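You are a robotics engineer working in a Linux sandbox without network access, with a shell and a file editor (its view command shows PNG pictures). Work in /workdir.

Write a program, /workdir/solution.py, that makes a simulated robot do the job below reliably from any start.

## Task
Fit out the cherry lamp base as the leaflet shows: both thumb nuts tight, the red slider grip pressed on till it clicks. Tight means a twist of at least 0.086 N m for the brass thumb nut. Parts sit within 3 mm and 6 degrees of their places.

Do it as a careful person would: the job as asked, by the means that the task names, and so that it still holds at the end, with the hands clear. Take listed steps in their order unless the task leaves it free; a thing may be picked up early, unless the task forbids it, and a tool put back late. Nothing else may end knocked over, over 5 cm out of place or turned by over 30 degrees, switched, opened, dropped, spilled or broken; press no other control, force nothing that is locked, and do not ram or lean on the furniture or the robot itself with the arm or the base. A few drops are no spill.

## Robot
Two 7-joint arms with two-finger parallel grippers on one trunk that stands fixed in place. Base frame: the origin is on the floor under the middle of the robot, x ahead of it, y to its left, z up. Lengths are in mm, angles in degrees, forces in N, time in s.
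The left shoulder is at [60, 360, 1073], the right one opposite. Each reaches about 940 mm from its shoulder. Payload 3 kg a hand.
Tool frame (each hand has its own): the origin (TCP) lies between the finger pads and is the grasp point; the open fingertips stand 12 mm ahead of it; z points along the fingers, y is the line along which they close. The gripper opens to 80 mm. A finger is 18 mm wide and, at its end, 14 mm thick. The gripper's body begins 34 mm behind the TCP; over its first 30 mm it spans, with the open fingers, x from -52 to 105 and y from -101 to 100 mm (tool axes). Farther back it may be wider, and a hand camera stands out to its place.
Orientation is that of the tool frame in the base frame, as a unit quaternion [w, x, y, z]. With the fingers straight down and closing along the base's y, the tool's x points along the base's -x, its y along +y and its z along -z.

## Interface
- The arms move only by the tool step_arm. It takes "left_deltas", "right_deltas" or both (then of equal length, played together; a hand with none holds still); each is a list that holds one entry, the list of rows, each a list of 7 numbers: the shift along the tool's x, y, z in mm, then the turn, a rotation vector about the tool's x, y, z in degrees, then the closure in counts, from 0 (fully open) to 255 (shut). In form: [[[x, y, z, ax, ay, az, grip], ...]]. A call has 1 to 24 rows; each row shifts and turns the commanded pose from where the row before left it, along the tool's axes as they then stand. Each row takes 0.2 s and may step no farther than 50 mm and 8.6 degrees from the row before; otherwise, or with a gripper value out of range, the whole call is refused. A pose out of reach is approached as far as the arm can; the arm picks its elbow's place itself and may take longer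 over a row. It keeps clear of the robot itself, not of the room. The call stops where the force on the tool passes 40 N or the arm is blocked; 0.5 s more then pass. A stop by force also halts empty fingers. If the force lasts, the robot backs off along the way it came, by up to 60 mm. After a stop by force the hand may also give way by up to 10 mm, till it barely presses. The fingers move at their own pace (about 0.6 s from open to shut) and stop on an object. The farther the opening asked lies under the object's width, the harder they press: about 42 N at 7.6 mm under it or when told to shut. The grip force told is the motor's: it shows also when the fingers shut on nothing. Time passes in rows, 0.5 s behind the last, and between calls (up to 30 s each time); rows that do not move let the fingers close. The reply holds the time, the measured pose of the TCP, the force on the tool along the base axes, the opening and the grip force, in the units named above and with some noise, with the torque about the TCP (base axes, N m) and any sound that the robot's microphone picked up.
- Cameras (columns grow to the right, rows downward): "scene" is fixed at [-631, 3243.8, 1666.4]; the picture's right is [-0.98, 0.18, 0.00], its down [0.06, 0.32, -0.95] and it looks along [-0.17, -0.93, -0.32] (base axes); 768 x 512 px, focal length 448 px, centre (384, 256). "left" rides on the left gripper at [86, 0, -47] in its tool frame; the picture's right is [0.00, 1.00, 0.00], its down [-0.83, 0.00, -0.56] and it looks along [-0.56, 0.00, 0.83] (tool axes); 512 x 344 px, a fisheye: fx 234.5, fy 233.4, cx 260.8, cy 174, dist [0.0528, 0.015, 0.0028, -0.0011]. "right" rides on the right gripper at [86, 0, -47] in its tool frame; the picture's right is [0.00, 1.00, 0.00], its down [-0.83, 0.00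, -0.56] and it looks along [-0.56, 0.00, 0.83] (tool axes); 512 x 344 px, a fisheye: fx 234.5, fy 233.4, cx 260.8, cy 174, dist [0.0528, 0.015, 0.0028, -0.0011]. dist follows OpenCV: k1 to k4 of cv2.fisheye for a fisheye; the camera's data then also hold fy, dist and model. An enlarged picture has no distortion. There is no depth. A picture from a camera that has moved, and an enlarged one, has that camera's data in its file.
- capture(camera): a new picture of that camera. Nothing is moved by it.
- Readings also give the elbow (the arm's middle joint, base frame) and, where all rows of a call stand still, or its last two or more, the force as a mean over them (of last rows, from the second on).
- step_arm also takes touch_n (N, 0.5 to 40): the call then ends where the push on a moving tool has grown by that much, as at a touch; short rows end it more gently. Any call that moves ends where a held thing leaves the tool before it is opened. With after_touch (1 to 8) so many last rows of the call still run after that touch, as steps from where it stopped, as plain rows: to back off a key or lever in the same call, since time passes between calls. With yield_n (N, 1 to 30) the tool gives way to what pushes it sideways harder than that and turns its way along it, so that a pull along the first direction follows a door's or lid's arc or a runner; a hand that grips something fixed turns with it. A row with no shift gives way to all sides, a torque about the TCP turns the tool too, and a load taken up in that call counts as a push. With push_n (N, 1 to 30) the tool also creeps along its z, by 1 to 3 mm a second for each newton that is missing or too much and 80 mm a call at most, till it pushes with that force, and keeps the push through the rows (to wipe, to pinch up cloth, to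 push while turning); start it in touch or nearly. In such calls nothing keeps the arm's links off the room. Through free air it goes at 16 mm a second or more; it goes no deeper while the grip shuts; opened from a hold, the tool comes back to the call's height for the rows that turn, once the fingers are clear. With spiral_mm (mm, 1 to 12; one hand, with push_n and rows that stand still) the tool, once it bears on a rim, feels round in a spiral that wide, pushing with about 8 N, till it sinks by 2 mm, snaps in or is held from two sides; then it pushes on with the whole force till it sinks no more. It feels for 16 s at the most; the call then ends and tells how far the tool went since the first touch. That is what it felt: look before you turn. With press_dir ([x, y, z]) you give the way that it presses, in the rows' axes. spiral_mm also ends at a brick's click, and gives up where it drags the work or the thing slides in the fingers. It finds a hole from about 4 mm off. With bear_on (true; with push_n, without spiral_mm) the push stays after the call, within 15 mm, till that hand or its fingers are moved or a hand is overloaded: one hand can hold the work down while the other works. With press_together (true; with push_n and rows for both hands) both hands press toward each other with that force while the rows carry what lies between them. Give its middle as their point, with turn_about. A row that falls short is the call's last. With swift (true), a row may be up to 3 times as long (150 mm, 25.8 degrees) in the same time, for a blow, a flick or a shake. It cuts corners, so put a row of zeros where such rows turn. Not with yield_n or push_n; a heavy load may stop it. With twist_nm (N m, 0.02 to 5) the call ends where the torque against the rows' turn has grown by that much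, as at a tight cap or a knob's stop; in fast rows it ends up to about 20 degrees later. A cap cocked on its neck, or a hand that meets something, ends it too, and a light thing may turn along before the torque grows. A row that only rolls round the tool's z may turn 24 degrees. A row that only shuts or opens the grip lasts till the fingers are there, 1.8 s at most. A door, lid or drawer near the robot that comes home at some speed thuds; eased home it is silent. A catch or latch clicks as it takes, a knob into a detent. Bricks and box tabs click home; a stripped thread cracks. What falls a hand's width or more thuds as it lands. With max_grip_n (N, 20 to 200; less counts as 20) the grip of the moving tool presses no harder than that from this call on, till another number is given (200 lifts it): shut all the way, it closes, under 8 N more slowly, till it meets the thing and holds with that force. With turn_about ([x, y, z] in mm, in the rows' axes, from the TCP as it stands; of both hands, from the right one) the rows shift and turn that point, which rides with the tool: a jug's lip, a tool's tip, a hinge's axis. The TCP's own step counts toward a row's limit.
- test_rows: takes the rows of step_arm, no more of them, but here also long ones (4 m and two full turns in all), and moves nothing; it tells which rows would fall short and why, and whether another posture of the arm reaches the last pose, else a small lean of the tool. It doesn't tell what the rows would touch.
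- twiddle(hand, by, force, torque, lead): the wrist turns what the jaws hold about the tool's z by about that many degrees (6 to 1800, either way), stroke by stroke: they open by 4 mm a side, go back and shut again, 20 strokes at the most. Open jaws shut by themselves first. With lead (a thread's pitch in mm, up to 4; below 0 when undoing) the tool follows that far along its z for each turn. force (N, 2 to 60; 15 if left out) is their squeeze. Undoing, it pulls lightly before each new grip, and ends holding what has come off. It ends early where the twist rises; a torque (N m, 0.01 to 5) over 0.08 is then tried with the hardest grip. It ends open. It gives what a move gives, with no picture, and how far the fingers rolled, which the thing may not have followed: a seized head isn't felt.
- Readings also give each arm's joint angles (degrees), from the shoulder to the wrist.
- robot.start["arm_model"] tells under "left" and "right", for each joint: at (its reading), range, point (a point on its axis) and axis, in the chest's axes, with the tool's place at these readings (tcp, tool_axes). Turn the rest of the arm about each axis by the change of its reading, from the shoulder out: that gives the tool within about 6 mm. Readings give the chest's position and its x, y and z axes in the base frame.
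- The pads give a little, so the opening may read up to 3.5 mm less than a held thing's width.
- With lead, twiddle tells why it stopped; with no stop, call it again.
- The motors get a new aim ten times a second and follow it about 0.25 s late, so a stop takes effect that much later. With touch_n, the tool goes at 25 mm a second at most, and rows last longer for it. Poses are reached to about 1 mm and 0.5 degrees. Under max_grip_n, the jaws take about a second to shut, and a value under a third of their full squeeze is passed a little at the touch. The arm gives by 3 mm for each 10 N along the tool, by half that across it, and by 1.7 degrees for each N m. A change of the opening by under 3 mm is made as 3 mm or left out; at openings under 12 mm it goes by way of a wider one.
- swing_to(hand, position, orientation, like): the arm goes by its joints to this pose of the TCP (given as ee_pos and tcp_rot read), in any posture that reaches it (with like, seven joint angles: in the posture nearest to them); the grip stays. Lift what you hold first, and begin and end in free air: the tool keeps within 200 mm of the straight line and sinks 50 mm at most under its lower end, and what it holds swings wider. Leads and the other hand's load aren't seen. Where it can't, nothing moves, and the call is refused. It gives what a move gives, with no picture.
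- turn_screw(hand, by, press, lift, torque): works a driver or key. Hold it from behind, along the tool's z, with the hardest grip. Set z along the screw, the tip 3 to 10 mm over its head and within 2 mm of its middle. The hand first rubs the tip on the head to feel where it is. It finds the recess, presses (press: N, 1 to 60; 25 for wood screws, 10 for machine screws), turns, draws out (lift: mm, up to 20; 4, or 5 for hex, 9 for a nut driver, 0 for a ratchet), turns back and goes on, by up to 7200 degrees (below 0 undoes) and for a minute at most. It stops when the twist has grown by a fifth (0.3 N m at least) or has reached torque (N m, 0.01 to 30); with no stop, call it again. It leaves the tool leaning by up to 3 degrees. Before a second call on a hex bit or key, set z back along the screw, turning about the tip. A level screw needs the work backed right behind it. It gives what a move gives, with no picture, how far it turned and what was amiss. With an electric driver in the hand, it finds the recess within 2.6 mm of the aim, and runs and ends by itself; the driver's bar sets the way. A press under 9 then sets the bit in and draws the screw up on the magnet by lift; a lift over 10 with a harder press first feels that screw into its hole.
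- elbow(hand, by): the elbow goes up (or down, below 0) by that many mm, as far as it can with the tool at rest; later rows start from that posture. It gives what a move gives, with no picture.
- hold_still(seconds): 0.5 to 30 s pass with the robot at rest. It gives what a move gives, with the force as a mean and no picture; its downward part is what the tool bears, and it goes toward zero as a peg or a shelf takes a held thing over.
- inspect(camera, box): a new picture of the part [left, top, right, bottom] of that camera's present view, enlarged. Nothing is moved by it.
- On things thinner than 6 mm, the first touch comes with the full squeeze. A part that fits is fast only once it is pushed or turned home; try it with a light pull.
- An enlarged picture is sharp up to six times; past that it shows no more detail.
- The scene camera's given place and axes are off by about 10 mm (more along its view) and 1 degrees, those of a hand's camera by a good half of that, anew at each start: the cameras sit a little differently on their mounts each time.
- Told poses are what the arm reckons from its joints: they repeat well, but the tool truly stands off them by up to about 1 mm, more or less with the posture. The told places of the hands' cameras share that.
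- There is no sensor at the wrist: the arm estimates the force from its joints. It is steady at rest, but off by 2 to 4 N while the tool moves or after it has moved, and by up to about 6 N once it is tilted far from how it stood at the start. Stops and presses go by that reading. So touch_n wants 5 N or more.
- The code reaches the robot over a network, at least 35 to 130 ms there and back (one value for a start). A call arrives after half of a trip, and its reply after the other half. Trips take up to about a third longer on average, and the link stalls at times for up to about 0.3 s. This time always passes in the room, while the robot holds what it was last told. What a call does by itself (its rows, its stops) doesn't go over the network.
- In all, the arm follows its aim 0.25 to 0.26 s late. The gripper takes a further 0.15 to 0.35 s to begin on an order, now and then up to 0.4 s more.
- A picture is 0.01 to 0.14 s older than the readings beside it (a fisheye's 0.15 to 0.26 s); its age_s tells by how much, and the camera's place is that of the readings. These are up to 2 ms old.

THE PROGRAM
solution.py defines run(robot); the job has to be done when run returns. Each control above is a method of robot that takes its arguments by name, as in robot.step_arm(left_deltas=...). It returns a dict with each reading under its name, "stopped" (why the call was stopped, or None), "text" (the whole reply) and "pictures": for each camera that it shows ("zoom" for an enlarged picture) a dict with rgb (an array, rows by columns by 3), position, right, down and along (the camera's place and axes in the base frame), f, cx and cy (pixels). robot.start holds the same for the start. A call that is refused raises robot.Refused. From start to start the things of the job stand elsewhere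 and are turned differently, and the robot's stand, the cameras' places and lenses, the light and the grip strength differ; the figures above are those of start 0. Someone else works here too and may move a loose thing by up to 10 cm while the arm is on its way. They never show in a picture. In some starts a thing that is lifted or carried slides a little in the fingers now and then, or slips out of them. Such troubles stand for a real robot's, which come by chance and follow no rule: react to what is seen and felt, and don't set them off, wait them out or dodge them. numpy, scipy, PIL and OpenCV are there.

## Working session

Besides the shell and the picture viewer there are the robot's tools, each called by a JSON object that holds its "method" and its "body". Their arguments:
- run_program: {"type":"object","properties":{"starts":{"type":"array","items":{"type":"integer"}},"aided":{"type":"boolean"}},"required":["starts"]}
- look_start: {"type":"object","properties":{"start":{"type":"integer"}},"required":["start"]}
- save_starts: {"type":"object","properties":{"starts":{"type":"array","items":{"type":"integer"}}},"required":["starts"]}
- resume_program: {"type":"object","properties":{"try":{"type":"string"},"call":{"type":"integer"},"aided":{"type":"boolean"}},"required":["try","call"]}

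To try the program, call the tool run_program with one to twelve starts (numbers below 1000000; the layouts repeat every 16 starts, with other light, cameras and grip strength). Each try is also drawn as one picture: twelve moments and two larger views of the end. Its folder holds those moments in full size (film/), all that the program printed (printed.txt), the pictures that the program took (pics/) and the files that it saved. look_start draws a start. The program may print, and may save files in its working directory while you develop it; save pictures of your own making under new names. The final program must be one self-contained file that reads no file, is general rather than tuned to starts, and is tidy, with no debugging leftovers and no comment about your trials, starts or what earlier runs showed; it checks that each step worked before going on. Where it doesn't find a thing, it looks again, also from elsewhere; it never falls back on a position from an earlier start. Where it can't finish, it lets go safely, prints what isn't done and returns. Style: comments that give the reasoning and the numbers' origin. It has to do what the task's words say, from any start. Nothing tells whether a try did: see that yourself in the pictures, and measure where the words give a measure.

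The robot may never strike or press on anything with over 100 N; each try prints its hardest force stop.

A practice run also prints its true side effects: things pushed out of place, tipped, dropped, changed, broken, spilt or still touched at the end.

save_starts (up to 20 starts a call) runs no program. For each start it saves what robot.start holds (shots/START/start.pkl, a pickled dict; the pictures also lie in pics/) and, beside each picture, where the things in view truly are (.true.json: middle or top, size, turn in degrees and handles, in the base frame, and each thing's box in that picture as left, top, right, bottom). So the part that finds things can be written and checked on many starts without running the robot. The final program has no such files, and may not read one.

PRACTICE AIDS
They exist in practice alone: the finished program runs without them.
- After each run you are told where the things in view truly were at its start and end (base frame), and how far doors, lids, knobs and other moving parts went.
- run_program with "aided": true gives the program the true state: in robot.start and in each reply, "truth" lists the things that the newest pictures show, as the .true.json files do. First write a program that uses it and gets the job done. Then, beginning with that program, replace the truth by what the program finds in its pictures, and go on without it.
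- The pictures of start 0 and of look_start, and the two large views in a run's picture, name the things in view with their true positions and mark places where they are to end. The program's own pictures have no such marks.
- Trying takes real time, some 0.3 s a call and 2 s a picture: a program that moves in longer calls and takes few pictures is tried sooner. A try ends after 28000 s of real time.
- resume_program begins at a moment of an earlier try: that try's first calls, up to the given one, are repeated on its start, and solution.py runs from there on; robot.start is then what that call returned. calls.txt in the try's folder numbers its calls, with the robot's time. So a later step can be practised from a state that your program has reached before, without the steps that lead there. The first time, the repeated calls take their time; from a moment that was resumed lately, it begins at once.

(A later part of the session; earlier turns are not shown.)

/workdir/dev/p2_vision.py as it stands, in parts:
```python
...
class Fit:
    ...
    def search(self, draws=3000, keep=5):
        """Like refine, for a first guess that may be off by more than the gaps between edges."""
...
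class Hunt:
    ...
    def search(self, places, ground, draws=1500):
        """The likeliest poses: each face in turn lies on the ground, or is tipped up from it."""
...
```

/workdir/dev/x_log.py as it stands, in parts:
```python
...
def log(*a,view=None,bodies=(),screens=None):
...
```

```bash
cd /workdir/dev; cat p6_plan.py p4_room.py
```

```text
# ------------------------------------------------------------------------------ planning

# Near the bench, the camera touches at a lean of 38 to its side, the gripper's body at 52 to the other.
LEAN_LIMITS = (-48, 35)
FACES = [frame(axes=turn(way)) for way in ((0, 0, 0), (0, 90, 0), (0, -90, 0), (90, 0, 0), (-90, 0, 0), (180, 0, 0))]
# The part is taken at `pose` and brought to `goal`, which is its seat if the way is `final`.
Way = namedtuple("Way", "merit arm grasp pose goal final")


def joined(first, second):
    """The merit of a way whose ends have these merits: the worse one counts most."""
    return np.minimum(first, second) + 0.2 * (first + second)


def quarters(pose):
    """By how many quarter turns a part is off upright."""
    return round(tilt_of(pose) / 90)


def landing(part, tool):
    """The face on which a part, held at `tool`, is best set down, as the pose in which it then rests.

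    Also the turn by which it will be off that pose as it is let go. None if it can't be set down.
    """
    across = tool[:3, 1]
    for face in FACES:
        up = face[2, :3]
        ahead = np.cross(across, up)
        lean = np.degrees(np.arctan2(tool[:3, 2] @ ahead, -tool[:3, 2] @ up))
        off = lean - np.clip(lean, *LEAN_LIMITS)
        tips_at = np.degrees(np.arctan2(abs(ahead) @ part.size, abs(up) @ part.size))
        if abs(across @ up) < 0.3 and abs(off) <= min(0.6 * tips_at, 26 if up[2] > 0.5 else 10):
            return face, frame(axes=turn(off * across))
    return None


def grounded(part, pose, tool=None):
    """The pose at the height at which the part, or the fingers that hold it, come down on z = 0."""
    points = Body(part.shape, pose).outline(0)
    if tool is not None:
        points = np.r_[points, apply(pose @ tool, finger_points(40)) - (0, 0, 1.2)]
    return raised(pose, -points[:, 2].min())


def toppled(part, pose):
    """The pose in which a part comes to rest on the bench, when it is let go a little off level."""
    face = max(FACES, key=lambda face: face[2, :3] @ pose[2, :3])
    return raised(grounded(part, flat(*pose[:2, 3], 0, yaw_of(pose @ inv(face))) @ face), BENCH_Z)


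class Planner:
    """Chooses arm and grasp such that the hand has room both where a part is and where it goes."""

    def __init__(self, survey):
        self.survey, self.room = survey, survey.room
        self.shunned = []       # poses of a hand at which something went wrong

    def grazes(self, part, grasp, hand):
        """Whether the open hand, on its way down, would meet the part itself."""
        points = apply(grasp.tool, np.r_[finger_points(jaws_for(grasp.width)), HAND])
        points = points[norm(points, axis=1) < 90]
        up = (grasp.tool @ inv(hand) @ upright(hand))[:3, 2]
        return part.shape.hides(points, points + HOVER * up, -1.8).any()

    def rate(self, arm, part, poses, grasps, enough=np.inf):
        """The merit of each grasp on the part at each pose: 10 at best, -inf where it can't be had.

        Clearance counts most, then an upright hand; from the robot's side the camera has the best
        light. The costly tests stop once `enough` grasps have passed them. No `part` is given where
        the hand holds it already.
        """
        tools, widths, costs, _ = (np.array(column * len(poses)) for column in zip(*grasps))
        hands = np.repeat(poses, len(grasps), 0) @ tools
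        lean = 180 - tilt_of(hands)
        merit = -0.1 * lean - 1.2 * (lean > 4.5) - 0.4 * hands[:, :2, 0] @ self.room.bench.pose[:2, 0] - costs
        for hand in self.shunned:
            merit -= 1.5 * (norm((hands - hand)[:, :3] * (45, 45, 45, 1), axis=(1, 2)) < 30)
        merit[(lean > 52) | (abs(hands[:, 2, 1]) > 0.65)] = -np.inf
        for width in set(widths):
            some = np.isfinite(merit) & (widths == width)
            kept = self.room.clearance(hands[some], jaws_for(width))
            merit[some] += np.where(kept >= 0, 11 - 11 / kept.clip(0.75), -np.inf)
        order = np.argsort(-merit)[:np.isfinite(merit).sum()]
        passed = []
        while len(order) and len(passed) < enough:
            some, order = order[:150], order[150:]
            reached = np.isfinite(self.room.postures(arm, backed(hands[some], HOVER), hands[some])[:, 0])
            passed += [i for i in some[reached] if not (part and self.grazes(part, grasps[i % len(grasps)], hands[i]))]
        return np.where(np.isin(np.arange(len(merit)), passed), merit, -np.inf).reshape(len(poses), -1)

    def spots(self, part):
        """Roomy places on the mat; at each, poses 15 degrees apart."""
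        room = self.room
        free = ndimage.distance_transform_edt(room.heights < 1) * room.CELL
        places = apply(room.bench.pose, list(product(range(-140, 131, 10), range(-220, 271, 10), (0,))))
        gaps = free[room.cells(places)[0]] - norm(part.size) / 2
        chosen = []
        for place, gap in sorted(zip(places, gaps), key=lambda pair: -pair[1]):
            if (gap > 6 or not chosen) and len(chosen) < 14 and all(norm(place - other) > 50 for other in chosen):
                chosen.append(place)
        return np.array([flat(*place, yaw) for place in chosen for yaw in range(0, 360, 15)])

    def at_seat(self, arm, part, seat):
        """The grasps with which the arm can fit the part, the best first, each as a way without a start."""
        grasps = [grasp for grasp in part.grasps if grasp.fits]
        goals = seat @ part.turns
        merits = self.rate(arm, part, goals, grasps)
        if part.name == "thumb nut":        # the hand goes on to turn it by 120 degrees
            merits = np.min([np.roll(merits, steps, 0) for steps in (0, 4, 8)], axis=0)
        return [Way(column.max(), arm, grasp, None, goals[column.argmax()], True)
                for grasp, column in zip(grasps, merits.T) if column.max() > -np.inf]

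    def onward(self, part, rest, spots, endings):
        """How well the part could be taken on, if it were to rest so at each of the spots."""
        merit = np.full(len(spots), -np.inf)
        if quarters(rest) == 0:
            ways = [way for arm in self.survey.arms for way in [way for way in endings if way.arm is arm][:3]]
        else:       # the plainest grasps that bring it a quarter turn nearer to upright
            points = np.r_[finger_points(40), HAND]
            grasps = [grasp for grasp in part.grasps if (rest @ grasp.tool)[2, 2] < -0.6 and abs((rest @ grasp.tool)[2, 1]) < 0.05]
            grasps = [grasp for grasp in grasps for lands in [landing(part, grasp.tool)]
                      if lands and quarters(lands[0]) < quarters(rest) and apply(rest @ grasp.tool, points)[:, 2].min() > 1]
            ways = [Way(10, arm, grasp, None, None, False)
                    for arm in self.survey.arms for grasp in sorted(grasps, key=lambda grasp: grasp.cost)[:4]]
        for way in ways:
            merits = self.rate(way.arm, part, spots @ rest, [way.grasp])[:, 0]
            if quarters(rest) == 0:
                merits = merits.reshape(-1, len(part.turns), 24 // len(part.turns))
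                merits = np.broadcast_to(merits.max(1, keepdims=True), merits.shape).ravel()
            merit = np.maximum(merit, joined(merits, way.merit))
        return merit

    def change_overs(self, part, endings):
        """Ways to set the part down where, or how, it can be taken better."""
        spots, poses, onwards = self.spots(part), part.pose @ part.turns, {}
        options = [(grasp, *lands) for grasp in part.grasps for lands in [landing(part, grasp.tool)] if lands]
        for left in range(quarters(part.pose) + 2):
            some = [option for option in options if quarters(option[1]) == left]
            ways = []
            for arm in self.survey.arms if some else ():
                here = self.rate(arm, part, poses, [grasp for grasp, _, _ in some], enough=100)
                for i in np.argsort(-here.max(0))[:min(10, np.isfinite(here.max(0)).sum())]:
                    grasp, face, off = some[i]
                    if id(face) not in onwards:
                        onwards[id(face)] = self.onward(part, grounded(part, face), spots, endings)
                    onward, goals = onwards[id(face)], spots @ grounded(part, face @ off, grasp.tool)
                    merits = np.minimum(joined(here[:, i].max(), self.rate(arm, part, goals, [grasp])[:, 0]), onward)
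                    merits += 0.1 * (onward - tilt_of(face @ off @ inv(face))) - 3 - 6 * left
                    fall = goals[0, 2, 3] - (spots[0] @ grounded(part, face @ off))[2, 3]
                    merits -= 0.3 * fall + 0.003 * norm((spots - part.pose)[:, :2, 3], axis=1)
                    ways.append(Way(merits.max(), arm, grasp, poses[here[:, i].argmax()], goals[merits.argmax()], False))
            yield from ways
            if any(way.merit > -3 - 6 * left for way in ways):
                return

    def endings(self, part):
        self.room.update(self.survey.bodies(part))
        seat = raised(self.survey.base.pose @ part.seat, part.drop)
        endings = sorted((way for arm in self.survey.arms for way in self.at_seat(arm, part, seat)),
                         key=lambda way: -way.merit)
        if not endings:
            raise Trouble(f"no hand has the room and the reach to fit the {part.name}")
        return endings

    def plan(self, part):
        """The way to the part's seat or, where no grasp serves at both ends, to a place to change over."""
        endings, poses, ways = self.endings(part), part.pose @ part.turns, []
        for arm in self.survey.arms:
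            mine = [ending for ending in endings if ending.arm is arm]
            if mine and tilt_of(part.pose) < 4:
                here = self.rate(arm, part, poses, [ending.grasp for ending in mine])
                ways += [ending._replace(merit=joined(column.max(), ending.merit), pose=poses[column.argmax()])
                         for ending, column in zip(mine, here.T)]
        if not any(way.merit > 1.1 * joined(10, endings[0].merit) - 4.5 for way in ways):
            ways += self.change_overs(part, endings)
        way = max(ways, key=lambda way: way.merit, default=None)
        if way is None or way.merit == -np.inf:
            return None
        log('plan', part.name, way.arm.name, 'merit', round(way.merit, 1), 'w', way.grasp.width, 'cost', way.grasp.cost, 'at', way.grasp.tool[:3, 3].round(), 'leans', *[round(180 - tilt_of(p @ way.grasp.tool)) for p in (way.pose, way.goal)], 'yaws', *[round(yaw_of(p @ way.grasp.tool @ np.diag([-1., 1, -1, 1]))) for p in (way.pose, way.goal)], 'clear', self.room.clearance([way.pose @ way.grasp.tool, way.goal @ way.grasp.tool], jaws_for(way.grasp.width)), 'elbow', self.room.postures(way.arm, [way.pose @ way.grasp.tool, way.goal @ way.grasp.tool])[:, 2], 'to', 'seat' if way.final else (way.goal[:2, 3].round(), round(tilt_of(way.goal))))
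        return way

    def resting_place(self, arm, part):
        """A pose on a free place in which the arm can let go of the part as it holds it now."""
        self.room.update(self.survey.bodies(part))
        grasp = Grasp(inv(arm.held), arm.opening, 0, False)
        lands = landing(part, grasp.tool)
        if lands:
            goals = self.spots(part) @ grounded(part, lands[0] @ lands[1], grasp.tool)
            merits = self.rate(arm, None, goals, [grasp])[:, 0] - 0.003 * norm((goals - arm.pose)[:, :2, 3], axis=1)
            if merits.max() > -np.inf:
                return goals[merits.argmax()]
        raise Trouble(f"there is no free place for the {part.name}")

# ------------------------------------------------------------------------------ the room

MARGINS = (0, 1, 2, 3, 5, 8, 12)        # the steps in which clearance is told
HIGH = BENCH_Z + 165                # a TCP this high carries any part clear over the post


def leaning_board(points):
    """The largest steep plane among the points, as a leaflet on its stand is.

    Returns its pose (x along its foot, y up its face) and the x at which it stands, or None.
    """
    points = points[points[:, 2] > BENCH_Z + 50]
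    if len(points) < 3000:
        return None
    random = np.random.default_rng(0)
    some = points[random.integers(len(points), size=3000)]
    a, b, c = some[:1500].reshape(3, -1, 3)
    normals = np.cross(b - a, c - a)
    normals /= norm(normals, axis=1, keepdims=True) + 1e-9
    near = abs(some @ normals.T - (a * normals).sum(1)) < 6
    counts = near.sum(0) * (abs(normals[:, 2]) > 0.2) * (abs(normals[:, 2]) < 0.75)
    on = some[near[:, counts.argmax()]]
    if counts.max() * len(points) / len(some) < 2500 or np.ptp(np.percentile(on[:, 2], (5, 95))) < 70:
        return None
    for _ in range(3):
        middle = on.mean(0)
        normal = np.linalg.svd(on - middle, full_matrices=False)[2][2]
        on = points[abs((points - middle) @ normal) < 8]
    normal *= np.sign(normal[2])
    along = np.cross((0, 0, 1), normal) / norm(normal[:2])
    up = np.cross(normal, along)
    pose = frame(middle - up * (middle[2] - BENCH_Z) / up[2], np.column_stack([along, up, normal]))
    counts, bounds = np.histogram(apply(inv(pose), on)[:, 0], np.arange(-1000, 1001))
    stands = ndimage.binary_closing(ndimage.uniform_filter1d(counts, 5) >= 3, np.ones(80))
    stands = ndimage.binary_opening(stands, np.ones(90))        # narrower stretches are chance
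    return (pose, bounds[:-1][stands]) if stands.any() else None


class Room:
    """Where the arms may go: the bench with its wall, what stands on it, and the other arm."""

    CELL, CORNER, SIZE = 2.0, (-400.0, -440.0), (460, 600)      # the height map, in the bench's frame

    def __init__(self, arms, bench):
        self.arms, self.bench = arms, bench
        self.clutter = np.zeros(self.SIZE, np.float32)      # heights of what is not part of the kit
        self.boards = np.zeros(self.SIZE, np.float32)       # heights of the leaflets
        self.heights, self.grown = self.clutter, []
        self.update([])

    def cells(self, points):
        """The map's cells under the points, and the points' heights over the bench."""
        local = apply(inv(self.bench.pose), points)
        cells = ((local[..., :2] - self.CORNER) / self.CELL).astype(int).clip(0, np.array(self.SIZE) - 1)
        return (cells[..., 0], cells[..., 1]), local[..., 2]

    def paint(self, heights, points):
        np.maximum.at(heights, *self.cells(points))
        return heights

    def spread(self, heights, by, operation=cv2.MORPH_DILATE):
        size = 2 * int(by / self.CELL + 0.5) + 1
        return cv2.morphologyEx(heights, operation, cv2.getStructuringElement(cv2.MORPH_ELLIPSE, (size, size)))

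    def learn(self, clouds):
        """Takes in the points of several stereo pairs."""
        clouds = [cloud[cloud[:, 2] > BENCH_Z + 18] for cloud in clouds]    # lower down, the noise rules
        self.boards = np.zeros(self.SIZE, np.float32)
        while True:
            board = leaning_board(np.concatenate(clouds))
            if board is None:
                break
            pose, stretches = board
            up = np.arange(0, 320, 1.2)
            for x in stretches:
                self.paint(self.boards, apply(pose, np.c_[x + 0 * up, up, 0 * up + 2]))
            clouds = [cloud[(abs(on[:, 2]) > 20) | (abs(on[:, :1] - stretches[::8]).min(1) > 15)]
                      for cloud in clouds for on in [apply(inv(pose), cloud)]]
        trees = [cKDTree(cloud) for cloud in clouds]
        self.clutter = np.zeros(self.SIZE, np.float32)
        for cloud in clouds:        # a point counts where another pair bears it out
            votes = sum(np.isfinite(tree.query(cloud, 4, distance_upper_bound=4)[0][:, -1]) for tree in trees)
            self.paint(self.clutter, cloud[votes >= 2] + (0, 0, 3))

    def footprint(self, body, margin):
        rows, columns = self.cells(body.tops(5))[0]
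        mask = cv2.fillConvexPoly(np.zeros(self.SIZE, np.uint8), cv2.convexHull(np.c_[columns, rows].astype(np.int32)), 1)
        return self.spread(mask, margin) > 0

    def forget(self, body):
        """Takes what stereo made of a known body, stray points included, out of the clutter."""
        self.clutter[self.footprint(body, 10)] = 0
        self.clutter[self.footprint(body, 24) & (self.clutter < min(body.tops()[:, 2].max() - BENCH_Z + 28, 52))] = 0

    def update(self, bodies):
        """Draws the map anew, with these bodies on it."""
        # Stereo sees edges only: the plain faces between them are filled in.
        self.heights = np.maximum(self.spread(self.clutter, 16, cv2.MORPH_CLOSE), self.boards)
        for body in bodies:
            self.paint(self.heights, body.tops())
        self.heights[:, :int((BENCH_END - self.CORNER[1]) / self.CELL)] = 2000
        self.grown = [self.spread(self.heights, margin) for margin in MARGINS]

    def ground(self, bodies):
        """A function that tells how high these bodies, or the bench, stand under points."""
        heights = np.zeros(self.SIZE, np.float32)
        for body in bodies:
            self.paint(heights, body.tops())
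        return lambda points: BENCH_Z + heights[self.cells(points)[0]]

    def clearance(self, poses, opening, load=()):
        """For each pose of a hand, the largest of the margins that it keeps; -1 if none."""
        fingers = finger_points(opening)
        points = np.r_[fingers, np.reshape(load, (-1, 3)), HAND]
        # The fingertips are meant to come down close over what the part rests on.
        share = np.r_[np.zeros(len(fingers)), np.ones(len(points) - len(fingers))]
        kept = np.full(len(poses), -1.0)
        for i, pose in enumerate(poses):
            cells, z = self.cells(apply(pose, points))
            for margin, grown in zip(MARGINS, self.grown):
                if (z < grown[cells] + np.maximum(share * margin, 0.9)).any():
                    break
                kept[i] = margin
        return kept

    def other(self, arm):
        return self.arms[self.arms[0] is arm]

    def wall_gap(self, arm, joints):
        centres, radii = arm.chain.balls(joints)
        return (apply(inv(self.bench.pose), centres)[..., 1] - BENCH_END - radii).min(1)

    def arm_gap(self, arm, joints):
        """For each posture, the least room between this arm and the other, hands included."""
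        def balls(arm, joints):
            centres, radii = arm.chain.balls(joints)
            hand = arm.chain.forward(joints)[0] @ (0, 0, -70, 1)
            return np.concatenate([centres, hand[:, None, :3]], 1), np.r_[radii, 125]
        other = self.other(arm)
        (mine, radii), (others, _) = balls(arm, joints), balls(other, other.joints[None])
        return (norm(mine[:, :, None] - others[0], axis=-1) - radii[:, None] - radii).min((1, 2))

    def postures(self, arm, *stages):
        """Joints for each pose of the first stage, from which the arm can go on to those of the others.

        The elbow stays straight up unless a joint's limit or the wall is in the way. NaN where none serves.
        """
        result = np.full((len(stages[0]), 7), np.nan)
        left = np.ones(len(result), bool)
        for elbow in (0, 25, -25, 50, -50):
            some = np.flatnonzero(left)
            for poses in stages[::-1]:
                if len(some):
                    joints, reached, within = arm.chain.solve(np.asarray(poses)[some], elbow)
                    left[some[~reached]] &= elbow != 0
                    sound = reached & within & (self.wall_gap(arm, joints) > 6)
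                    some, joints = some[sound], joints[sound]
            if len(some):
                result[some], left[some] = joints, False
        return result

    def reaches(self, arm, poses):
        return np.isfinite(self.postures(arm, poses)[:, 0])

    def travel(self, arm, target, over=0.0):
        """Swings to a pose, or `over` it: straight, else over the top, else by way of the bench's front."""
        def high(pose):
            return raised(pose, max(HIGH - pose[2, 3], 0))

        def front(pose):
            place = apply(self.bench.pose, (-130, 0, 240))
            place[:2] += 0.15 * (arm.chain.shoulder - place)[:2]
            return frame(place, pose[:3, :3])
        start, goal, best = arm.pose, backed(target, over), None
        last = self.postures(arm, [goal], [target])[0]
        for route in ([goal], [high(start), goal], [high(goal), goal], [high(start), high(goal), goal],
                      [high(start), front(start), front(goal), high(goal), goal]):
            route = [b for a, b in zip([start] + route, route) if abs(a - b).max() > 1e-6] or [goal]
            stops = np.r_[self.postures(arm, route[:-1]), [last]]
            if np.isnan(stops).any():
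                continue
            path = np.concatenate([np.linspace(a, b, int(abs(b - a).max() / 1.5) + 2)
                                   for a, b in zip([arm.joints, *stops], stops)])
            room = np.min([self.clearance(arm.chain.forward(path)[0], arm.opening, arm.load),
                           self.wall_gap(arm, path), self.arm_gap(arm, path) - 10], axis=0)
            if best is None or room.min() > best[0]:
                best = room.min(), route, stops
            if room.min() >= min(MARGINS[-1], room[0], room[-1]) > 0:
                break
        else:
            if best is None or best[0] < min(2, room[0]):
                raise Trouble(f"the {arm.name} arm has no clear way to {goal[:3, 3].round()}")
        for pose, joints in zip(*best[1:]):
            stopped = arm.swing(pose, joints)
            if stopped:
                raise Trouble(f"the {arm.name} arm was stopped on its way: {stopped}")

    def park(self, arm):
        """Draws an arm back before its own shoulder, as far outward as the wall allows."""
        side = np.sign(arm.chain.shoulder[1])
        goals = [hand_down(arm.chain.shoulder * (1, 1, 0) + (330, side * out, 1080)) for out in (150, 75, 0, -75, -150)]
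        hand_gap = apply(inv(self.bench.pose), np.array(goals)[:, :3, 3])[:, 1] - BENCH_END - 110
        gap = np.nan_to_num(np.minimum(self.wall_gap(arm, self.postures(arm, goals)), hand_gap), nan=-1e3)
        goal = goals[np.minimum(gap, 40).argmax()]
        if norm(goal[:3, 3] - arm.pose[:3, 3]) > 80:
            self.travel(arm, goal)
```

```bash
cd /workdir/runs; grep -nE "twiddle|pull|plan thumb|down|base" 039_start34/log.txt | tail -40 | sed -E 's/ +/ /g; s/the twist at the wrist rose to the torque asked for/TW/' | cut -c1-170; echo; grep -nE "twiddle|pull|plan thumb|down|base" 040_start61/log.txt | sed -n '/thumb/,$p' | head -50| sed -E 's/ +/ /g; s/the twist at the wrist rose to the torque asked for/TW/' | cut -c1-170
```

```text
146:[901 c472] twiddle 82.0 TW [-0.7 0.4 16.7] 38
147:[913 c473] twiddle 2.0 TW [-1. 0.8 16.7] 36
149:[921 c480] base 0.52 [-0.2 -0.19 0. -0. -0. -0.27] #56
154:[933 c490] down [-0.7 -0. -0.4] [-0.6, 0.2, -1.3] 0.4 0.2 0.4
158:[942 c499] base 0.64 [ 0.08 -0.2 -0. -0. -0. 0.01] #61
160:[949 c507] down [0.2 0. 3.5] [-1.1, -1.1, 2.8] 0.0 0.7 -0.2 0.2 0.5 2.0
162:[957 c517] down [-0.3 0.8 2.3] [-0.9, -0.9, 3.7] 0.3 0.0 0.3 -0.1 -0.3 0.8
164:[965 c527] down [ 0.3 -0.1 2.2] [-1.8, -0.3, 2.7] 0.4 -0.7 -0.1 0.5 0.6 0.7
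166:[973 c537] down [-0.4 0.1 2.4] [-1.7, -0.6, 2.4] -0.3 0.1 0.2 0.3 0.3 0.9
168:[981 c547] down [-0. 0.2 2.4] [-1.5, -1.6, 2.5] 0.1 -0.0 0.2 -0.1 0.4 0.9
170:[989 c557] down [-0. 0.1 2.3] [-1.1, 0.0, 3.0] -0.1 -0.2 0.5 -0.6 -0.1 0.8
172:[997 c567] down [ 0.2 -0. 2.3] [-2.5, 0.2, 2.8] -0.7 -0.3 0.4 0.5 -0.1 0.8
174:[1005 c577] down [-0. 0.1 2.3] [-1.1, -0.5, 3.2] 0.0 0.0 -1.1 0.0 0.3 0.8
176:[1014 c587] down [ 0.1 -0.3 2.1] [-0.8, -0.2, 3.8] 0.1 -0.6 0.3 0.1 -0.6 0.6
178:[1022 c597] down [0.5 0.2 2.3] [-1.8, 0.8, 3.5] -0.8 -0.2 0.3 -0.4 0.1 0.8
180:[1030 c607] down [0.4 0.5 2.2] [-1.5, 1.2, 3.2] -0.6 -0.1 -0.2 0.4 -0.0 0.7
183:[1045 c620] down [-0.1 0.3 0.4] [-0.4, -0.1, -0.3] 0.3 0.2 -0.1 0.3 0.3
188:[1062 c636] down [0.3 0.1 0.2] [-0.3, 0.5, 0.4] 0.6 -0.2 0.2
192:[1072 c645] base 0.64 [ 0.01 -0.29 -0. -0. -0. 0.12] #78
194:[1081 c654] down [0.2 0.2 2.7] [-2.9, -0.6, 5.3] -0.3 0.5 0.3 0.1 -0.1 1.2
196:[1089 c664] down [ 0.2 -0.7 2.7] [-2.8, -0.4, 3.7] -0.0 0.5 0.5 0.3 -0.2 1.2
198:[1097 c674] down [ 0.1 -0.1 2.6] [-2.1, -0.5, 4.0] 0.8 0.0 0.0 0.3 0.6 1.1
200:[1106 c684] down [0.4 0.6 2.6] [-3.1, -1.2, 6.8] 0.8 0.4 0.5 0.1 0.3 1.1
202:[1114 c694] down [0.5 0.1 2.3] [-2.0, -0.7, 3.6] 0.8 0.2 0.4 -0.2 0.4 0.8
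204:[1122 c704] down [-0.3 0.2 2.3] [-1.7, 0.2, 3.5] 0.8 0.4 0.5 -0.0 0.2 0.8
206:[1130 c714] down [0. 0.2 2.5] [-1.6, -0.2, 2.6] 0.7 -0.0 0.6 1.0 -0.0 1.0
208:[1138 c724] down [ 0.2 -0.1 2.4] [-1.8, -0.6, 2.5] 1.2 0.4 -0.3 0.5 0.2 0.9
210:[1147 c734] down [0.4 0.1 2.4] [-1.1, -0.9, 1.9] 0.4 0.9 0.5 0.8 0.2 0.9
212:[1155 c744] down [-0.1 0. 2.4] [-2.5, -0.8, 3.3] 0.9 0.3 1.2 0.3 0.4 0.9
214:[1163 c754] down [-0.6 0. 2.4] [-0.8, -1.2, 3.7] 1.7 0.3 0.5 0.7 0.3 0.9
217:[1180 c767] down [0.1 0.4 0.2] [-1.6, -0.7, -0.8] 0.8 0.0 0.3 -0.3 -0.1
220:[1197 c779] down [-0.4 0.2 0.2] [0.6, -0.5, -0.8] 0.4 0.5 0.1
224:[1206 c788] base 0.73 [-0.37 -0.1 0. -0. -0. -0.18] #94
226:[1214 c796] down [0.2 0.1 3.9] [-1.9, -1.1, 4.7] 0.6 0.2 0.1 -0.4 0.9 2.4
228:[1222 c806] down [ 0.2 0.3 -0.7] [1.5, -0.3, -0.3] 1.0 -0.1 0.1 -0.4 0.4 1.0
231:[1237 c819] base 0.68 [ 0.01 0.13 -0. -0. -0. -0.04] #97
236:[1251 c829] down [0.2 0. 0.2] [-1.8, 0.5, 0.8] -0.0 0.3 0.2
240:[1263 c839] base 0.66 [ 0.06 -0.05 0. 0. -0. 0.09] #102
241:[1274 c851] down [0.4 0.1 0.3] [0.1, -1.0, -0.1] 0.3 -1.2 1.1 -0.2 0.2 -0.4 -0.3 0.3 0.4 0.4
242:[1279 c856] base 0.62 [ 0.3 -0.13 0. 0. 0. 0.05] #103

72:[320 c298] plan thumb nut left merit 14.4 w 15.8 cost 0.0 at [ 0. 0. 13.] leans 0 0 yaws 75 107 clear [12. 12.] elbow [0. 0.] to seat
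74:[334 c308] down [0. 0. 0.1] [-0.7, -1.4, 0.3] 0.0 0.4 -0.1
78:[342 c317] base 0.49 [-0.88 -0.67 0.01 0. -0. 0.04] #37
79:[349 c323] down [0.3 0.1 0.6] [-1.0, 0.3, 2.3] -0.3 0.1 0.4 0.2
80:[355 c325] pull 3.4 [-1.4, -1.1, -0.9]
83:[370 c338] down [ 0.3 -0. 1.3] [-1.6, 0.2, 3.0] -0.0 -0.0 0.3 0.2 -0.0
84:[374 c341] plan thumb nut left merit 14.2 w 15.8 cost 0.0 at [ 0. 0. 13.] leans 0 0 yaws 45 77 clear [12. 12.] elbow [0. 0.] to seat
86:[377 c345] plan thumb nut left merit 14.0 w 15.8 cost 0.0 at [ 0. 0. 13.] leans 0 0 yaws 45 77 clear [ 8. 12.] elbow [0. 0.] to seat
88:[386 c354] down [ 0.2 0.2 -0. ] [-1.9, -0.7, 2.0] 0.5 -0.0 0.4
92:[394 c363] base 0.58 [ 0.33 -0.42 0. 0. 0. 0.14] #43
93:[401 c369] down [0.1 0.5 1.7] [-3.0, 2.8, 2.8] -0.0 0.2 -0.4 0.3
94:[407 c371] pull 0.0 [3.5, -0.4, -4.0]
95:[418 c377] down [-0.1 0.1 -0.5] [-1.6, -0.9, 1.9] 0.1 0.0 0.3
96:[468 c378] twiddle 720.0 None [-0.4 -0.6 17.9] 1260
97:[517 c379] twiddle 720.0 None [-1.1 -1.3 16.3] 540
98:[546 c380] twiddle 420.0 None [-0.7 -1.1 15.4] 120
99:[568 c381] twiddle 58.0 TW [-1. -1.3 15.3] 62
100:[580 c382] twiddle 1.0 TW [-1. -1.3 15.2] 61
102:[589 c389] base 0.71 [ 0.57 0.94 -0. 0. -0. 0.39] #44
105:[589 c390] plan thumb nut left merit 14.1 w 15.8 cost 0.0 at [ 0. 0. 13.] leans 0 0 yaws 45 107 clear [ 8. 12.] elbow [ 0. -25.] to seat
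107:[602 c399] down [-0. -0.6 -0.1] [-1.6, 0.4, 1.7] 0.4 -0.0 0.1
111:[610 c408] base 0.63 [-0.09 -0.45 -0. -0. -0. 0.02] #49
112:[617 c414] down [ 0.1 -0. 2. ] [-1.6, -1.2, 4.9] 0.1 0.0 0.0 0.5
113:[623 c416] pull 0.0 [3.4, -0.3, -5.7]
114:[634 c422] down [-0.5 0.4 0.1] [0.5, -1.8, 1.0] 0.2 0.3 -0.4
115:[683 c423] twiddle 720.0 None [-1.5 -2.2 18.5] 1260
116:[733 c424] twiddle 720.0 None [-2.1 -3.3 17.5] 540
117:[762 c425] twiddle 420.0 None [-1.9 -2.5 17. ] 120
118:[786 c426] twiddle 182.0 TW [-2.3 -3.5 17.1] -62
119:[800 c427] twiddle 23.0 TW [-2.7 -3.3 17.1] -85
121:[808 c434] base 0.62 [ 1.01 1.9 -0.01 0. 0. -0.7 ] #50
126:[823 c445] down [-0.9 -0.2 -0.3] [0.1, 0.3, 1.3] -0.4 0.0 0.5
130:[831 c454] base 0.72 [-0.06 -0.01 0. 0. -0. -0.13] #55
132:[839 c462] down [ 0.9 -0.5 3.1] [-0.4, -2.3, 3.6] -0.0 0.4 -0.7 0.8 0.5 1.6
134:[846 c472] down [ 0.6 -0.6 -0.3] [-0.5, -0.9, 2.6] 0.5 0.0 0.4 -0.1 0.0 0.0
137:[860 c485] base 0.71 [ 0.03 0.08 0. 0. -0. -0.05] #58
142:[888 c495] down [-0.8 0.2 -1.1] [-1.8, 0.6, -0.5] 0.3 -0.1 0.2
146:[898 c504] base 0.58 [-0.22 -0.31 -0. -0. -0. 0.29] #63
147:[909 c516] down [ 0.3 -0.1 0.7] [-0.4, -0.6, 2.5] -0.1 0.5 -0.0 0.2 -0.1 -0.0 -0.0 -0.0 -0.3 -0.1
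148:[914 c521] base 0.6 [ 0.17 -0.2 -0. -0. 0. 0.1 ] #64
```

```bash
cd /workdir/runs; sed -n '60,150p' 039_start34/log.txt | grep -v hunt| sed -E 's/ +/ /g; s/the twist at the wrist rose to the torque asked for/TW/' | cut -c1-170; sed -n '150,235p' 039_start34/log.txt | grep -vE "down|load"| sed -E 's/ +/ /g' | cut -c1-170
```

```text
[299 c251] down [-0. -0.2 12. ] [0.0, -3.0, 1.9] -0.4 -0.5 -0.5 -0.2 0.1 1.5
[301 c254] load switch plate 0.57 [ 0.04 0.02 0.01 -0.07 -0.2 -0.01] 61.7 w 0.01 [-0.5 0.21] #28
[310 c263] down [-1.1 -0. 8.2] [-1.5, -0.3, 3.9] 0.1 0.1 -0.1 0.1 0.1 -0.3 0.8 1.2 2.2
[313 c266] load switch plate 0.58 [ 0.05 -0. 0.33 0.01 -0.43 0.15] 61.7 w 0.01 [0.08 0.33] #29
[319 c274] down [0.9 0.2 9.2] [1.4, -0.4, 2.2] 0.3 0.3 -0.6 0.5 -0.3 -0.3 0.8 1.7
[322 c277] load switch plate 0.59 [-0.04 0.02 0.01 -0.02 -0.04 -0.03] 61.7 w 0.0 [-0.07 0.03] #30
[327 c283] down [ 0.2 0.6 12.2] [-0.6, 1.3, 0.5] 0.5 -0.5 0.4 -0.3 0.5 1.7
[329 c286] load switch plate 0.58 [-0.01 -0.02 0.04 -0.02 -0.14 -0.01] 61.7 w -0.0 [-0.02 0.04] #31
[334 c292] down [ 0.1 0.1 13. ] [0.0, -0.1, 2.1] -0.2 0.4 0.4 0.1 1.0 2.5
[336 c293] STOP: step_arm stopped in row 3 (right hand): the held thing left the tool; the commanded pose is now the
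[336 c293] checkpoint TROUBLE the switch plate has slipped out of the fingers
[356 c309] result switch plate 346 0.56 [ 784.57 -231.84 799.21 0. 0. 96.54] 0
[356 c309] plan switch plate right merit 10.7 w 61.5 cost 0.0 at [ 0. 0. 15.] leans 0 0 yaws 97 97 clear [12. 3.] elbow [0. 0.] to seat
[392 c313] sight switch plate 0.64 [ 0.13 -0.06 -0.24 -0.01 -0. -0.07] #36
[398 c318] down [-0.3 0.4 -0.6] [-1.5, -0.8, -0.9] 0.4 -0.3 0.3
[399 c319] closed 61.7 61.5 28.5
[400 c321] load switch plate 0.57 [ 0.36 -0.25 0.39 -0. -0.14 -0.1 ] 61.7 w -0.0 [1.04 0.16] #37
[405 c326] load switch plate 0.59 [-0.07 0.06 0.03 -0.05 -0.07 0.06] 61.7 w 0.01 [ 0.59 -0.14] #38
[405 c327] base 0.61 [ 0.38 -0.43 -0. -0. -0. 0.04] #39
[415 c336] down [0.8 0. 9.4] [1.4, 0.3, 1.8] 0.6 -0.2 -0.2 0.1 -0.1 0.2 0.8 1.9
[417 c339] load switch plate 0.57 [-0.01 0.03 0.01 0.01 0.08 -0.02] 61.7 w 0.0 [-0.01 0.01] #40
[424 c347] down [ 0.5 -0.3 9.6] [-1.7, -0.5, 3.0] 0.4 0.4 0.3 0.2 -0.1 -0.0 1.2 2.1
[426 c350] load switch plate 0.54 [ 0. 0.03 0.07 -0.01 0.68 0.03] 61.7 w 0.03 [ 0.81 -0.22] #41
[433 c358] down [0.5 0.2 9.5] [1.8, 1.5, 2.6] 0.1 0.2 0.5 0.7 0.6 0.5 1.1 2.0
[435 c361] load switch plate 0.56 [ 0.02 -0. 0.02 0. -0.17 0.01] 61.7 w 0.0 [0.03 0.02] #42
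[442 c369] down [ 0.9 -0.1 9.2] [1.1, -0.2, 1.7] 0.8 0.1 0.5 -0.0 0.4 1.4 0.8 1.7
[444 c372] load switch plate 0.57 [ 0.03 -0.04 -0.02 0.02 -0.18 -0.05] 61.7 w 0.0 [ 0.04 -0.03] #43
[455 c385] down [0.2 0.1 0.2] [0.6, -0.1, -1.3] 0.4 0.4 0.3 0.2 0.3 -0.1 0.1 -0.0 0.2 0.1 -0.1 -0.0
[460 c390] base 0.59 [ 0.36 0.21 -0. -0. -0. 0.04] #44
[460 c391] check switch plate 0.69 [-0.19 0.8 -0.31 -0.3 -0.15 0.1 ] True #45
[460 c391] checkpoint switch plate
[460 c391] plan thumb nut right merit 14.4 w 15.8 cost 0.0 at [ 0. 0. 13.] leans 0 0 yaws 0 67 clear [12. 12.] elbow [0. 0.] to seat
[467 c395] sight thumb nut 0.65 [ 0.33 0.33 0.01 0. 0. -0. ] #46
[474 c400] down [-0.5 -0.2 0.4] [-0.1, -1.0, -0.5] 0.4 0.2 -0.2
[475 c401] closed 15.0 15.8 37.3
[476 c403] load thumb nut 0.88 [ 0.18 -0.15 0.22 0.01 -0.01 -0. ] 15.0 w 0.0 [0.48 0.02] #47
[482 c408] load thumb nut 0.84 [ 0.01 -0.01 -2.17 0. -0.6 -0. ] 14.6 w 0.02 [ 0.39 -2.46] #48
[482 c409] base 0.61 [ 0.07 -0.44 -0. -0. 0. -0.16] #49
[489 c415] down [-0.2 -0.4 2. ] [-2.4, -0.4, 4.6] 0.6 0.4 0.1 0.5
[495 c417] pull 0.0 [2.3, 2.6, -4.5]
[528 c423] down [-0.2 0.2 0.1] [0.1, -0.4, -1.1] -0.8 -0.0 0.3
[579 c424] twiddle 720.0 None [ 9.3 -4. 19.4] 1260
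[628 c425] twiddle 720.0 None [ 8.8 -3.7 18.4] 540
[656 c426] twiddle 420.0 None [ 8.3 -3.2 17.6] 120
[680 c427] twiddle 87.0 TW [ 8.2 -3.7 17.2] 33
[692 c428] twiddle 2.0 TW [ 8.3 -3.5 17.1] 31
[695 c430] stroke 14.3 37.7
[700 c435] base 0.6 [ 4.63 7.3 0. 0. -0. -0.3 ] #50
[700 c436] check thumb nut 0.66 [ 0.22 0.1 0.5 -0.11 0.17 -0. ] True #51
[700 c436] checkpoint thumb nut
[700 c436] plan thumb nut right merit 14.4 w 15.8 cost 0.0 at [ 0. 0. 13.] leans 0 0 yaws 0 66 clear [12. 12.] elbow [0. 0.] to seat
[705 c440] sight thumb nut 0.73 [-0.05 0.1 0.03 0. -0. 0. ] #52
[712 c445] down [-0. -0.1 0.7] [-0.9, 0.3, -0.9] 0.5 -0.6 0.2
[713 c446] closed 15.0 15.8 38.2
[714 c448] load thumb nut 0.85 [ 0.28 -0.14 0.31 0. 0.02 -0. ] 15.0 w 0.02 [0.73 0. ] #53
[720 c453] load thumb nut 0.83 [ 0.03 -0.02 -0.06 0. -0.3 -0. ] 15.0 w 0.03 [ 0.72 -0.58] #54
[720 c454] base 0.6 [ 0.26 0.11 -0.01 -0. 0. -0. ] #55
[728 c460] down [-0.4 -0.2 1.6] [-6.7, -1.0, 1.0] 0.6 0.7 -1.4 0.1
[734 c462] pull 0.0 [1.4, 0.5, -7.1]
[751 c468] down [ 0.4 -0.3 0.1] [0.0, -0.2, 0.3] 0.0 -0.1 0.1
[800 c469] twiddle 720.0 None [-0.3 0.6 19.1] 1260
[849 c470] twiddle 720.0 None [-0.3 0.2 18.1] 540
[886 c471] twiddle 420.0 None [-0.5 0.7 16.9] 120
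[901 c472] twiddle 82.0 TW [-0.7 0.4 16.7] 38
[913 c473] twiddle 2.0 TW [-1. 0.8 16.7] 36
[916 c475] stroke 14.6 38.0
[921 c480] base 0.52 [-0.2 -0.19 0. -0. -0. -0.27] #56
[921 c481] check thumb nut 0.71 [ 0.03 -0.26 0.3 -0.19 -0.17 -0. ] True #57
[921 c481] check thumb nut 0.71 [ 0.03 -0.26 0.3 -0.19 -0.17 -0. ] True #57
[921 c481] checkpoint thumb nut
[921 c481] plan slider grip right merit 13.6 w 26.7 cost 0.0 at [ 0. 0. 14.] leans 0 0 yaws -84 -84 clear [12. 8.] elbow [0. 0.] to seat
[927 c485] sight slider grip 0.62 [-0.12 0.37 -0. -0. 0. 2.15] #58
[934 c491] closed 26.4 26.7 38.4
[942 c499] base 0.64 [ 0.08 -0.2 -0. -0. -0. 0.01] #61
[942 c500] stem 0.65 [-0.04 -0.19 0. 0. -0. -0. ] #62
[1032 c610] checkpoint TROUBLE the slider grip does not go into its place
[1049 c623] plan slider grip right merit 13.6 w 26.7 cost 0.0 at [ 0. 0. 14.] leans 0 0 yaws 0 96 clear [12. 8.] elbow [0. 0.] to seat
[1053 c627] sight slider grip 0.62 [-3.37 -0.59 -0.04 -0. 0. 1.54] #74
[1053 c627] plan slider grip right merit 13.6 w 26.7 cost 0.0 at [ 0. 0. 14.] leans 0 0 yaws 2 96 clear [12. 8.] elbow [0. 0.] to seat
[1056 c631] sight slider grip 0.62 [ 0.05 -0.06 -0.02 -0. 0. 0.3 ] #75
[1064 c637] closed 26.4 26.7 38.1
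[1072 c645] base 0.64 [ 0.01 -0.29 -0. -0. -0. 0.12] #78
[1072 c646] stem 0.73 [ 0.67 0.85 -0.02 -0. 0. -0. ] #79
[1166 c757] checkpoint TROUBLE the slider grip does not go into its place
[1185 c770] plan slider grip right merit 13.0 w 11.9 cost 0.0 at [ 0. 0. 14.] leans 0 0 yaws 90 6 clear [12. 5.] elbow [0. 0.] to seat
[1190 c774] sight slider grip 0.67 [-0.78 -0.17 -0. 0. -0. 0.47] #91
[1198 c780] closed 11.6 11.9 37.5
[1206 c788] base 0.73 [-0.37 -0.1 0. -0. -0. -0.18] #94
[1206 c789] stem 0.55 [ 0.71 0.02 0. -0. 0. -0.01] #95
[1231 c813] HEARD: snap
[1231 c813] press 16 True [-8.4, -2.6, 21.7] [ 0.4 0.1 -1.5]
[1237 c819] base 0.68 [ 0.01 0.13 -0. -0. -0. -0.04] #97
[1237 c820] check slider grip 0.65 [ 0.57 0.28 -0.19 -0.67 0.6 0.63] True #98
[1237 c820] checkpoint slider grip
[1237 c820] plan pierced dome right merit 11.7 w 47.2 cost 0.0 at [-1. 0. 21.] leans 5 5 yaws 0 6 clear [12. 8.] elbow [0. 0.] to seat
[1245 c824] sight pierced dome 0.58 [-0.11 0.38 -0.02 -0. 0. -0. ] #99
```

```bash
cd /workdir/runs; sed -n '153,182p' 039_start34/log.txt | sed -E 's/ +/ /g' | cut -c1-130; python - <<'E'
import glob,re
import numpy as np
for f in sorted(glob.glob('03[5-9]_*/log.txt')+glob.glob('040_*/log.txt')):
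    L=open(f).read().splitlines(); on=False; out=[]; w=None
    for l in L:
        if 'plan slider' in l: w=re.search(r' w ([\d.]+)',l)[1]
        if '] stem' in l: on=True; out.append('| w'+w)
        m=re.match(r'\[\d+ c\d+\] down \[(.*?)\]',l)
        if on and m: out.append(m[1].split()[2])
        if on and ('] press' in l or 'TROUBLE' in l): on=False; out.append(' '.join(l.split()[2:5]))
    print(f[:11],*out)
E
```

```text
[927 c485] sight slider grip 0.62 [-0.12 0.37 -0. -0. 0. 2.15] #58
[933 c490] down [-0.7 -0. -0.4] [-0.6, 0.2, -1.3] 0.4 0.2 0.4
[934 c491] closed 26.4 26.7 38.4
[935 c493] load slider grip 0.46 [-0. -0. 0.01 -0.01 -0. 0.02] 26.4 w -0.0 [-0.01 0.01] #59
[942 c498] load slider grip 0.69 [ 1.9 0. -2.55 -0.01 2.08 0.02] 26.4 WIDE 0.12 [ 1.9 -2.55] #60
[942 c499] base 0.64 [ 0.08 -0.2 -0. -0. -0. 0.01] #61
[942 c500] stem 0.65 [-0.04 -0.19 0. 0. -0. -0. ] #62
[949 c507] down [0.2 0. 3.5] [-1.1, -1.1, 2.8] 0.0 0.7 -0.2 0.2 0.5 2.0
[952 c510] load slider grip 0.73 [ 1.58 0. -0.98 -0.01 1.62 0.02] 26.4 WIDE 0.18 [ 1.58 -0.98] #63
[957 c517] down [-0.3 0.8 2.3] [-0.9, -0.9, 3.7] 0.3 0.0 0.3 -0.1 -0.3 0.8
[960 c520] load slider grip 0.83 [ 0.01 -0. -0.01 -0.01 -0.18 0.01] 26.4 w 0.0 [ 0.14 -0.1 ] #64
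[965 c527] down [ 0.3 -0.1 2.2] [-1.8, -0.3, 2.7] 0.4 -0.7 -0.1 0.5 0.6 0.7
[968 c530] load slider grip 0.81 [ 0.01 -0. 0.02 -0.01 0.08 0.01] 26.4 w 0.0 [ 0.18 -0.11] #65
[973 c537] down [-0.4 0.1 2.4] [-1.7, -0.6, 2.4] -0.3 0.1 0.2 0.3 0.3 0.9
[976 c540] load slider grip 0.83 [ 0.01 -0. -0.04 -0.01 -0.37 0.01] 26.4 w 0.0 [ 0.2 -0.17] #66
[981 c547] down [-0. 0.2 2.4] [-1.5, -1.6, 2.5] 0.1 -0.0 0.2 -0.1 0.4 0.9
[984 c550] load slider grip 0.81 [ 0.01 -0. 0.04 -0.01 0.23 0.01] 26.4 w 0.0 [ 0.25 -0.13] #67
[989 c557] down [-0. 0.1 2.3] [-1.1, 0.0, 3.0] -0.1 -0.2 0.5 -0.6 -0.1 0.8
[992 c560] load slider grip 0.81 [ 0.01 -0. 0.02 -0.01 0.04 0.01] 26.4 w 0.0 [ 0.29 -0.17] #68
[997 c567] down [ 0.2 -0. 2.3] [-2.5, 0.2, 2.8] -0.7 -0.3 0.4 0.5 -0.1 0.8
[1000 c570] load slider grip 0.83 [ 0.01 -0. -0.02 -0.01 -0.26 0.01] 26.4 w 0.0 [ 0.22 -0.17] #69
[1005 c577] down [-0. 0.1 2.3] [-1.1, -0.5, 3.2] 0.0 0.0 -1.1 0.0 0.3 0.8
[1008 c580] load slider grip 0.81 [ 0. -0. 0.04 -0.01 0.18 0.02] 26.4 w 0.0 [ 0.07 -0.01] #70
[1014 c587] down [ 0.1 -0.3 2.1] [-0.8, -0.2, 3.8] 0.1 -0.6 0.3 0.1 -0.6 0.6
[1016 c590] load slider grip 0.8 [ 0.01 -0. 0.02 -0.01 -0.03 0.02] 26.4 w 0.0 [ 0.26 -0.15] #71
[1022 c597] down [0.5 0.2 2.3] [-1.8, 0.8, 3.5] -0.8 -0.2 0.3 -0.4 0.1 0.8
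[1024 c600] load slider grip 0.82 [ 0.01 0. -0.01 -0.01 -0.21 0.02] 26.4 w 0.0 [ 0.27 -0.2 ] #72
[1030 c607] down [0.4 0.5 2.2] [-1.5, 1.2, 3.2] -0.6 -0.1 -0.2 0.4 -0.0 0.7
[1032 c610] load slider grip 0.82 [ 0.01 0. 0.02 -0.01 -0.03 0.01] 26.4 w 0.01 [ 0.27 -0.17] #73
[1032 c610] checkpoint TROUBLE the slider grip does not go into its place
035_start0/
035_start1/
035_start4/
035_start8/
036_start0/ | w11.9 0.3 press 12 True
036_start1/
036_start4/
037_start1/ | w26.7 0.6 press 14 True
037_start4/
037_start8/
038_start34
038_start37 | w11.9 0.6 press 16 True
038_start39 | w26.7 0.4 press 14 True
038_start41 | w26.7 0.2 press 16 True
038_start43
038_start44
038_start45 | w26.7 0.4 press 14 True
038_start46 | w26.7 1. press 14 True
038_start47
039_start34 | w26.7 3.5 2.3 2.2 2.4 2.4 2.3 2.3 2.3 2.1 2.3 2.2 checkpoint TROUBLE the | w26.7 2.7 2.7 2.6 2.6 2.3 2.3 2.5 2.4 2.4 2.4 2.4 checkpoint TROUBLE the | w11.9 3.9 -0.7 press 16 True
039_start43 | w11.9 0.8 press 14 True
039_start44 | w26.7 3.9 3.8 3.9 4.6 4.2 0.2 press 12 True
039_start47 | w11.9 0.4 press 16 True
039_start48 | w26.7 3.4 3.5 3.1 3.4 3.3 0.3 press 16 True
039_start49 | w26.7 3.6 3.7 3.5 3.6 3.6 0.1 press 16 True
039_start51 | w26.7 3.3 3.3 3.5 3.4 3.2 -0.3 press 16 True
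039_start52 | w26.7 3.8 2.2 3.9 3.8 3.9 0.3 press 16 True
040_start53 | w11.9 3.7 0.5 press 18 True
040_start54 | w26.7 0.6 press 16 True
040_start55 | w26.7 0.7 press 14 True
040_start56 | w11.9 0.5 press 16 True
040_start57
040_start58 | w11.9 0.5 press 18 True
040_start59 | w11.9 0.8 press 14 True
040_start60 | w26.7 0.9 press 12 True
040_start61 | w26.7 3.1 -0.3 press 16 True
040_start62 | w26.7 0.4 press 14 True
```

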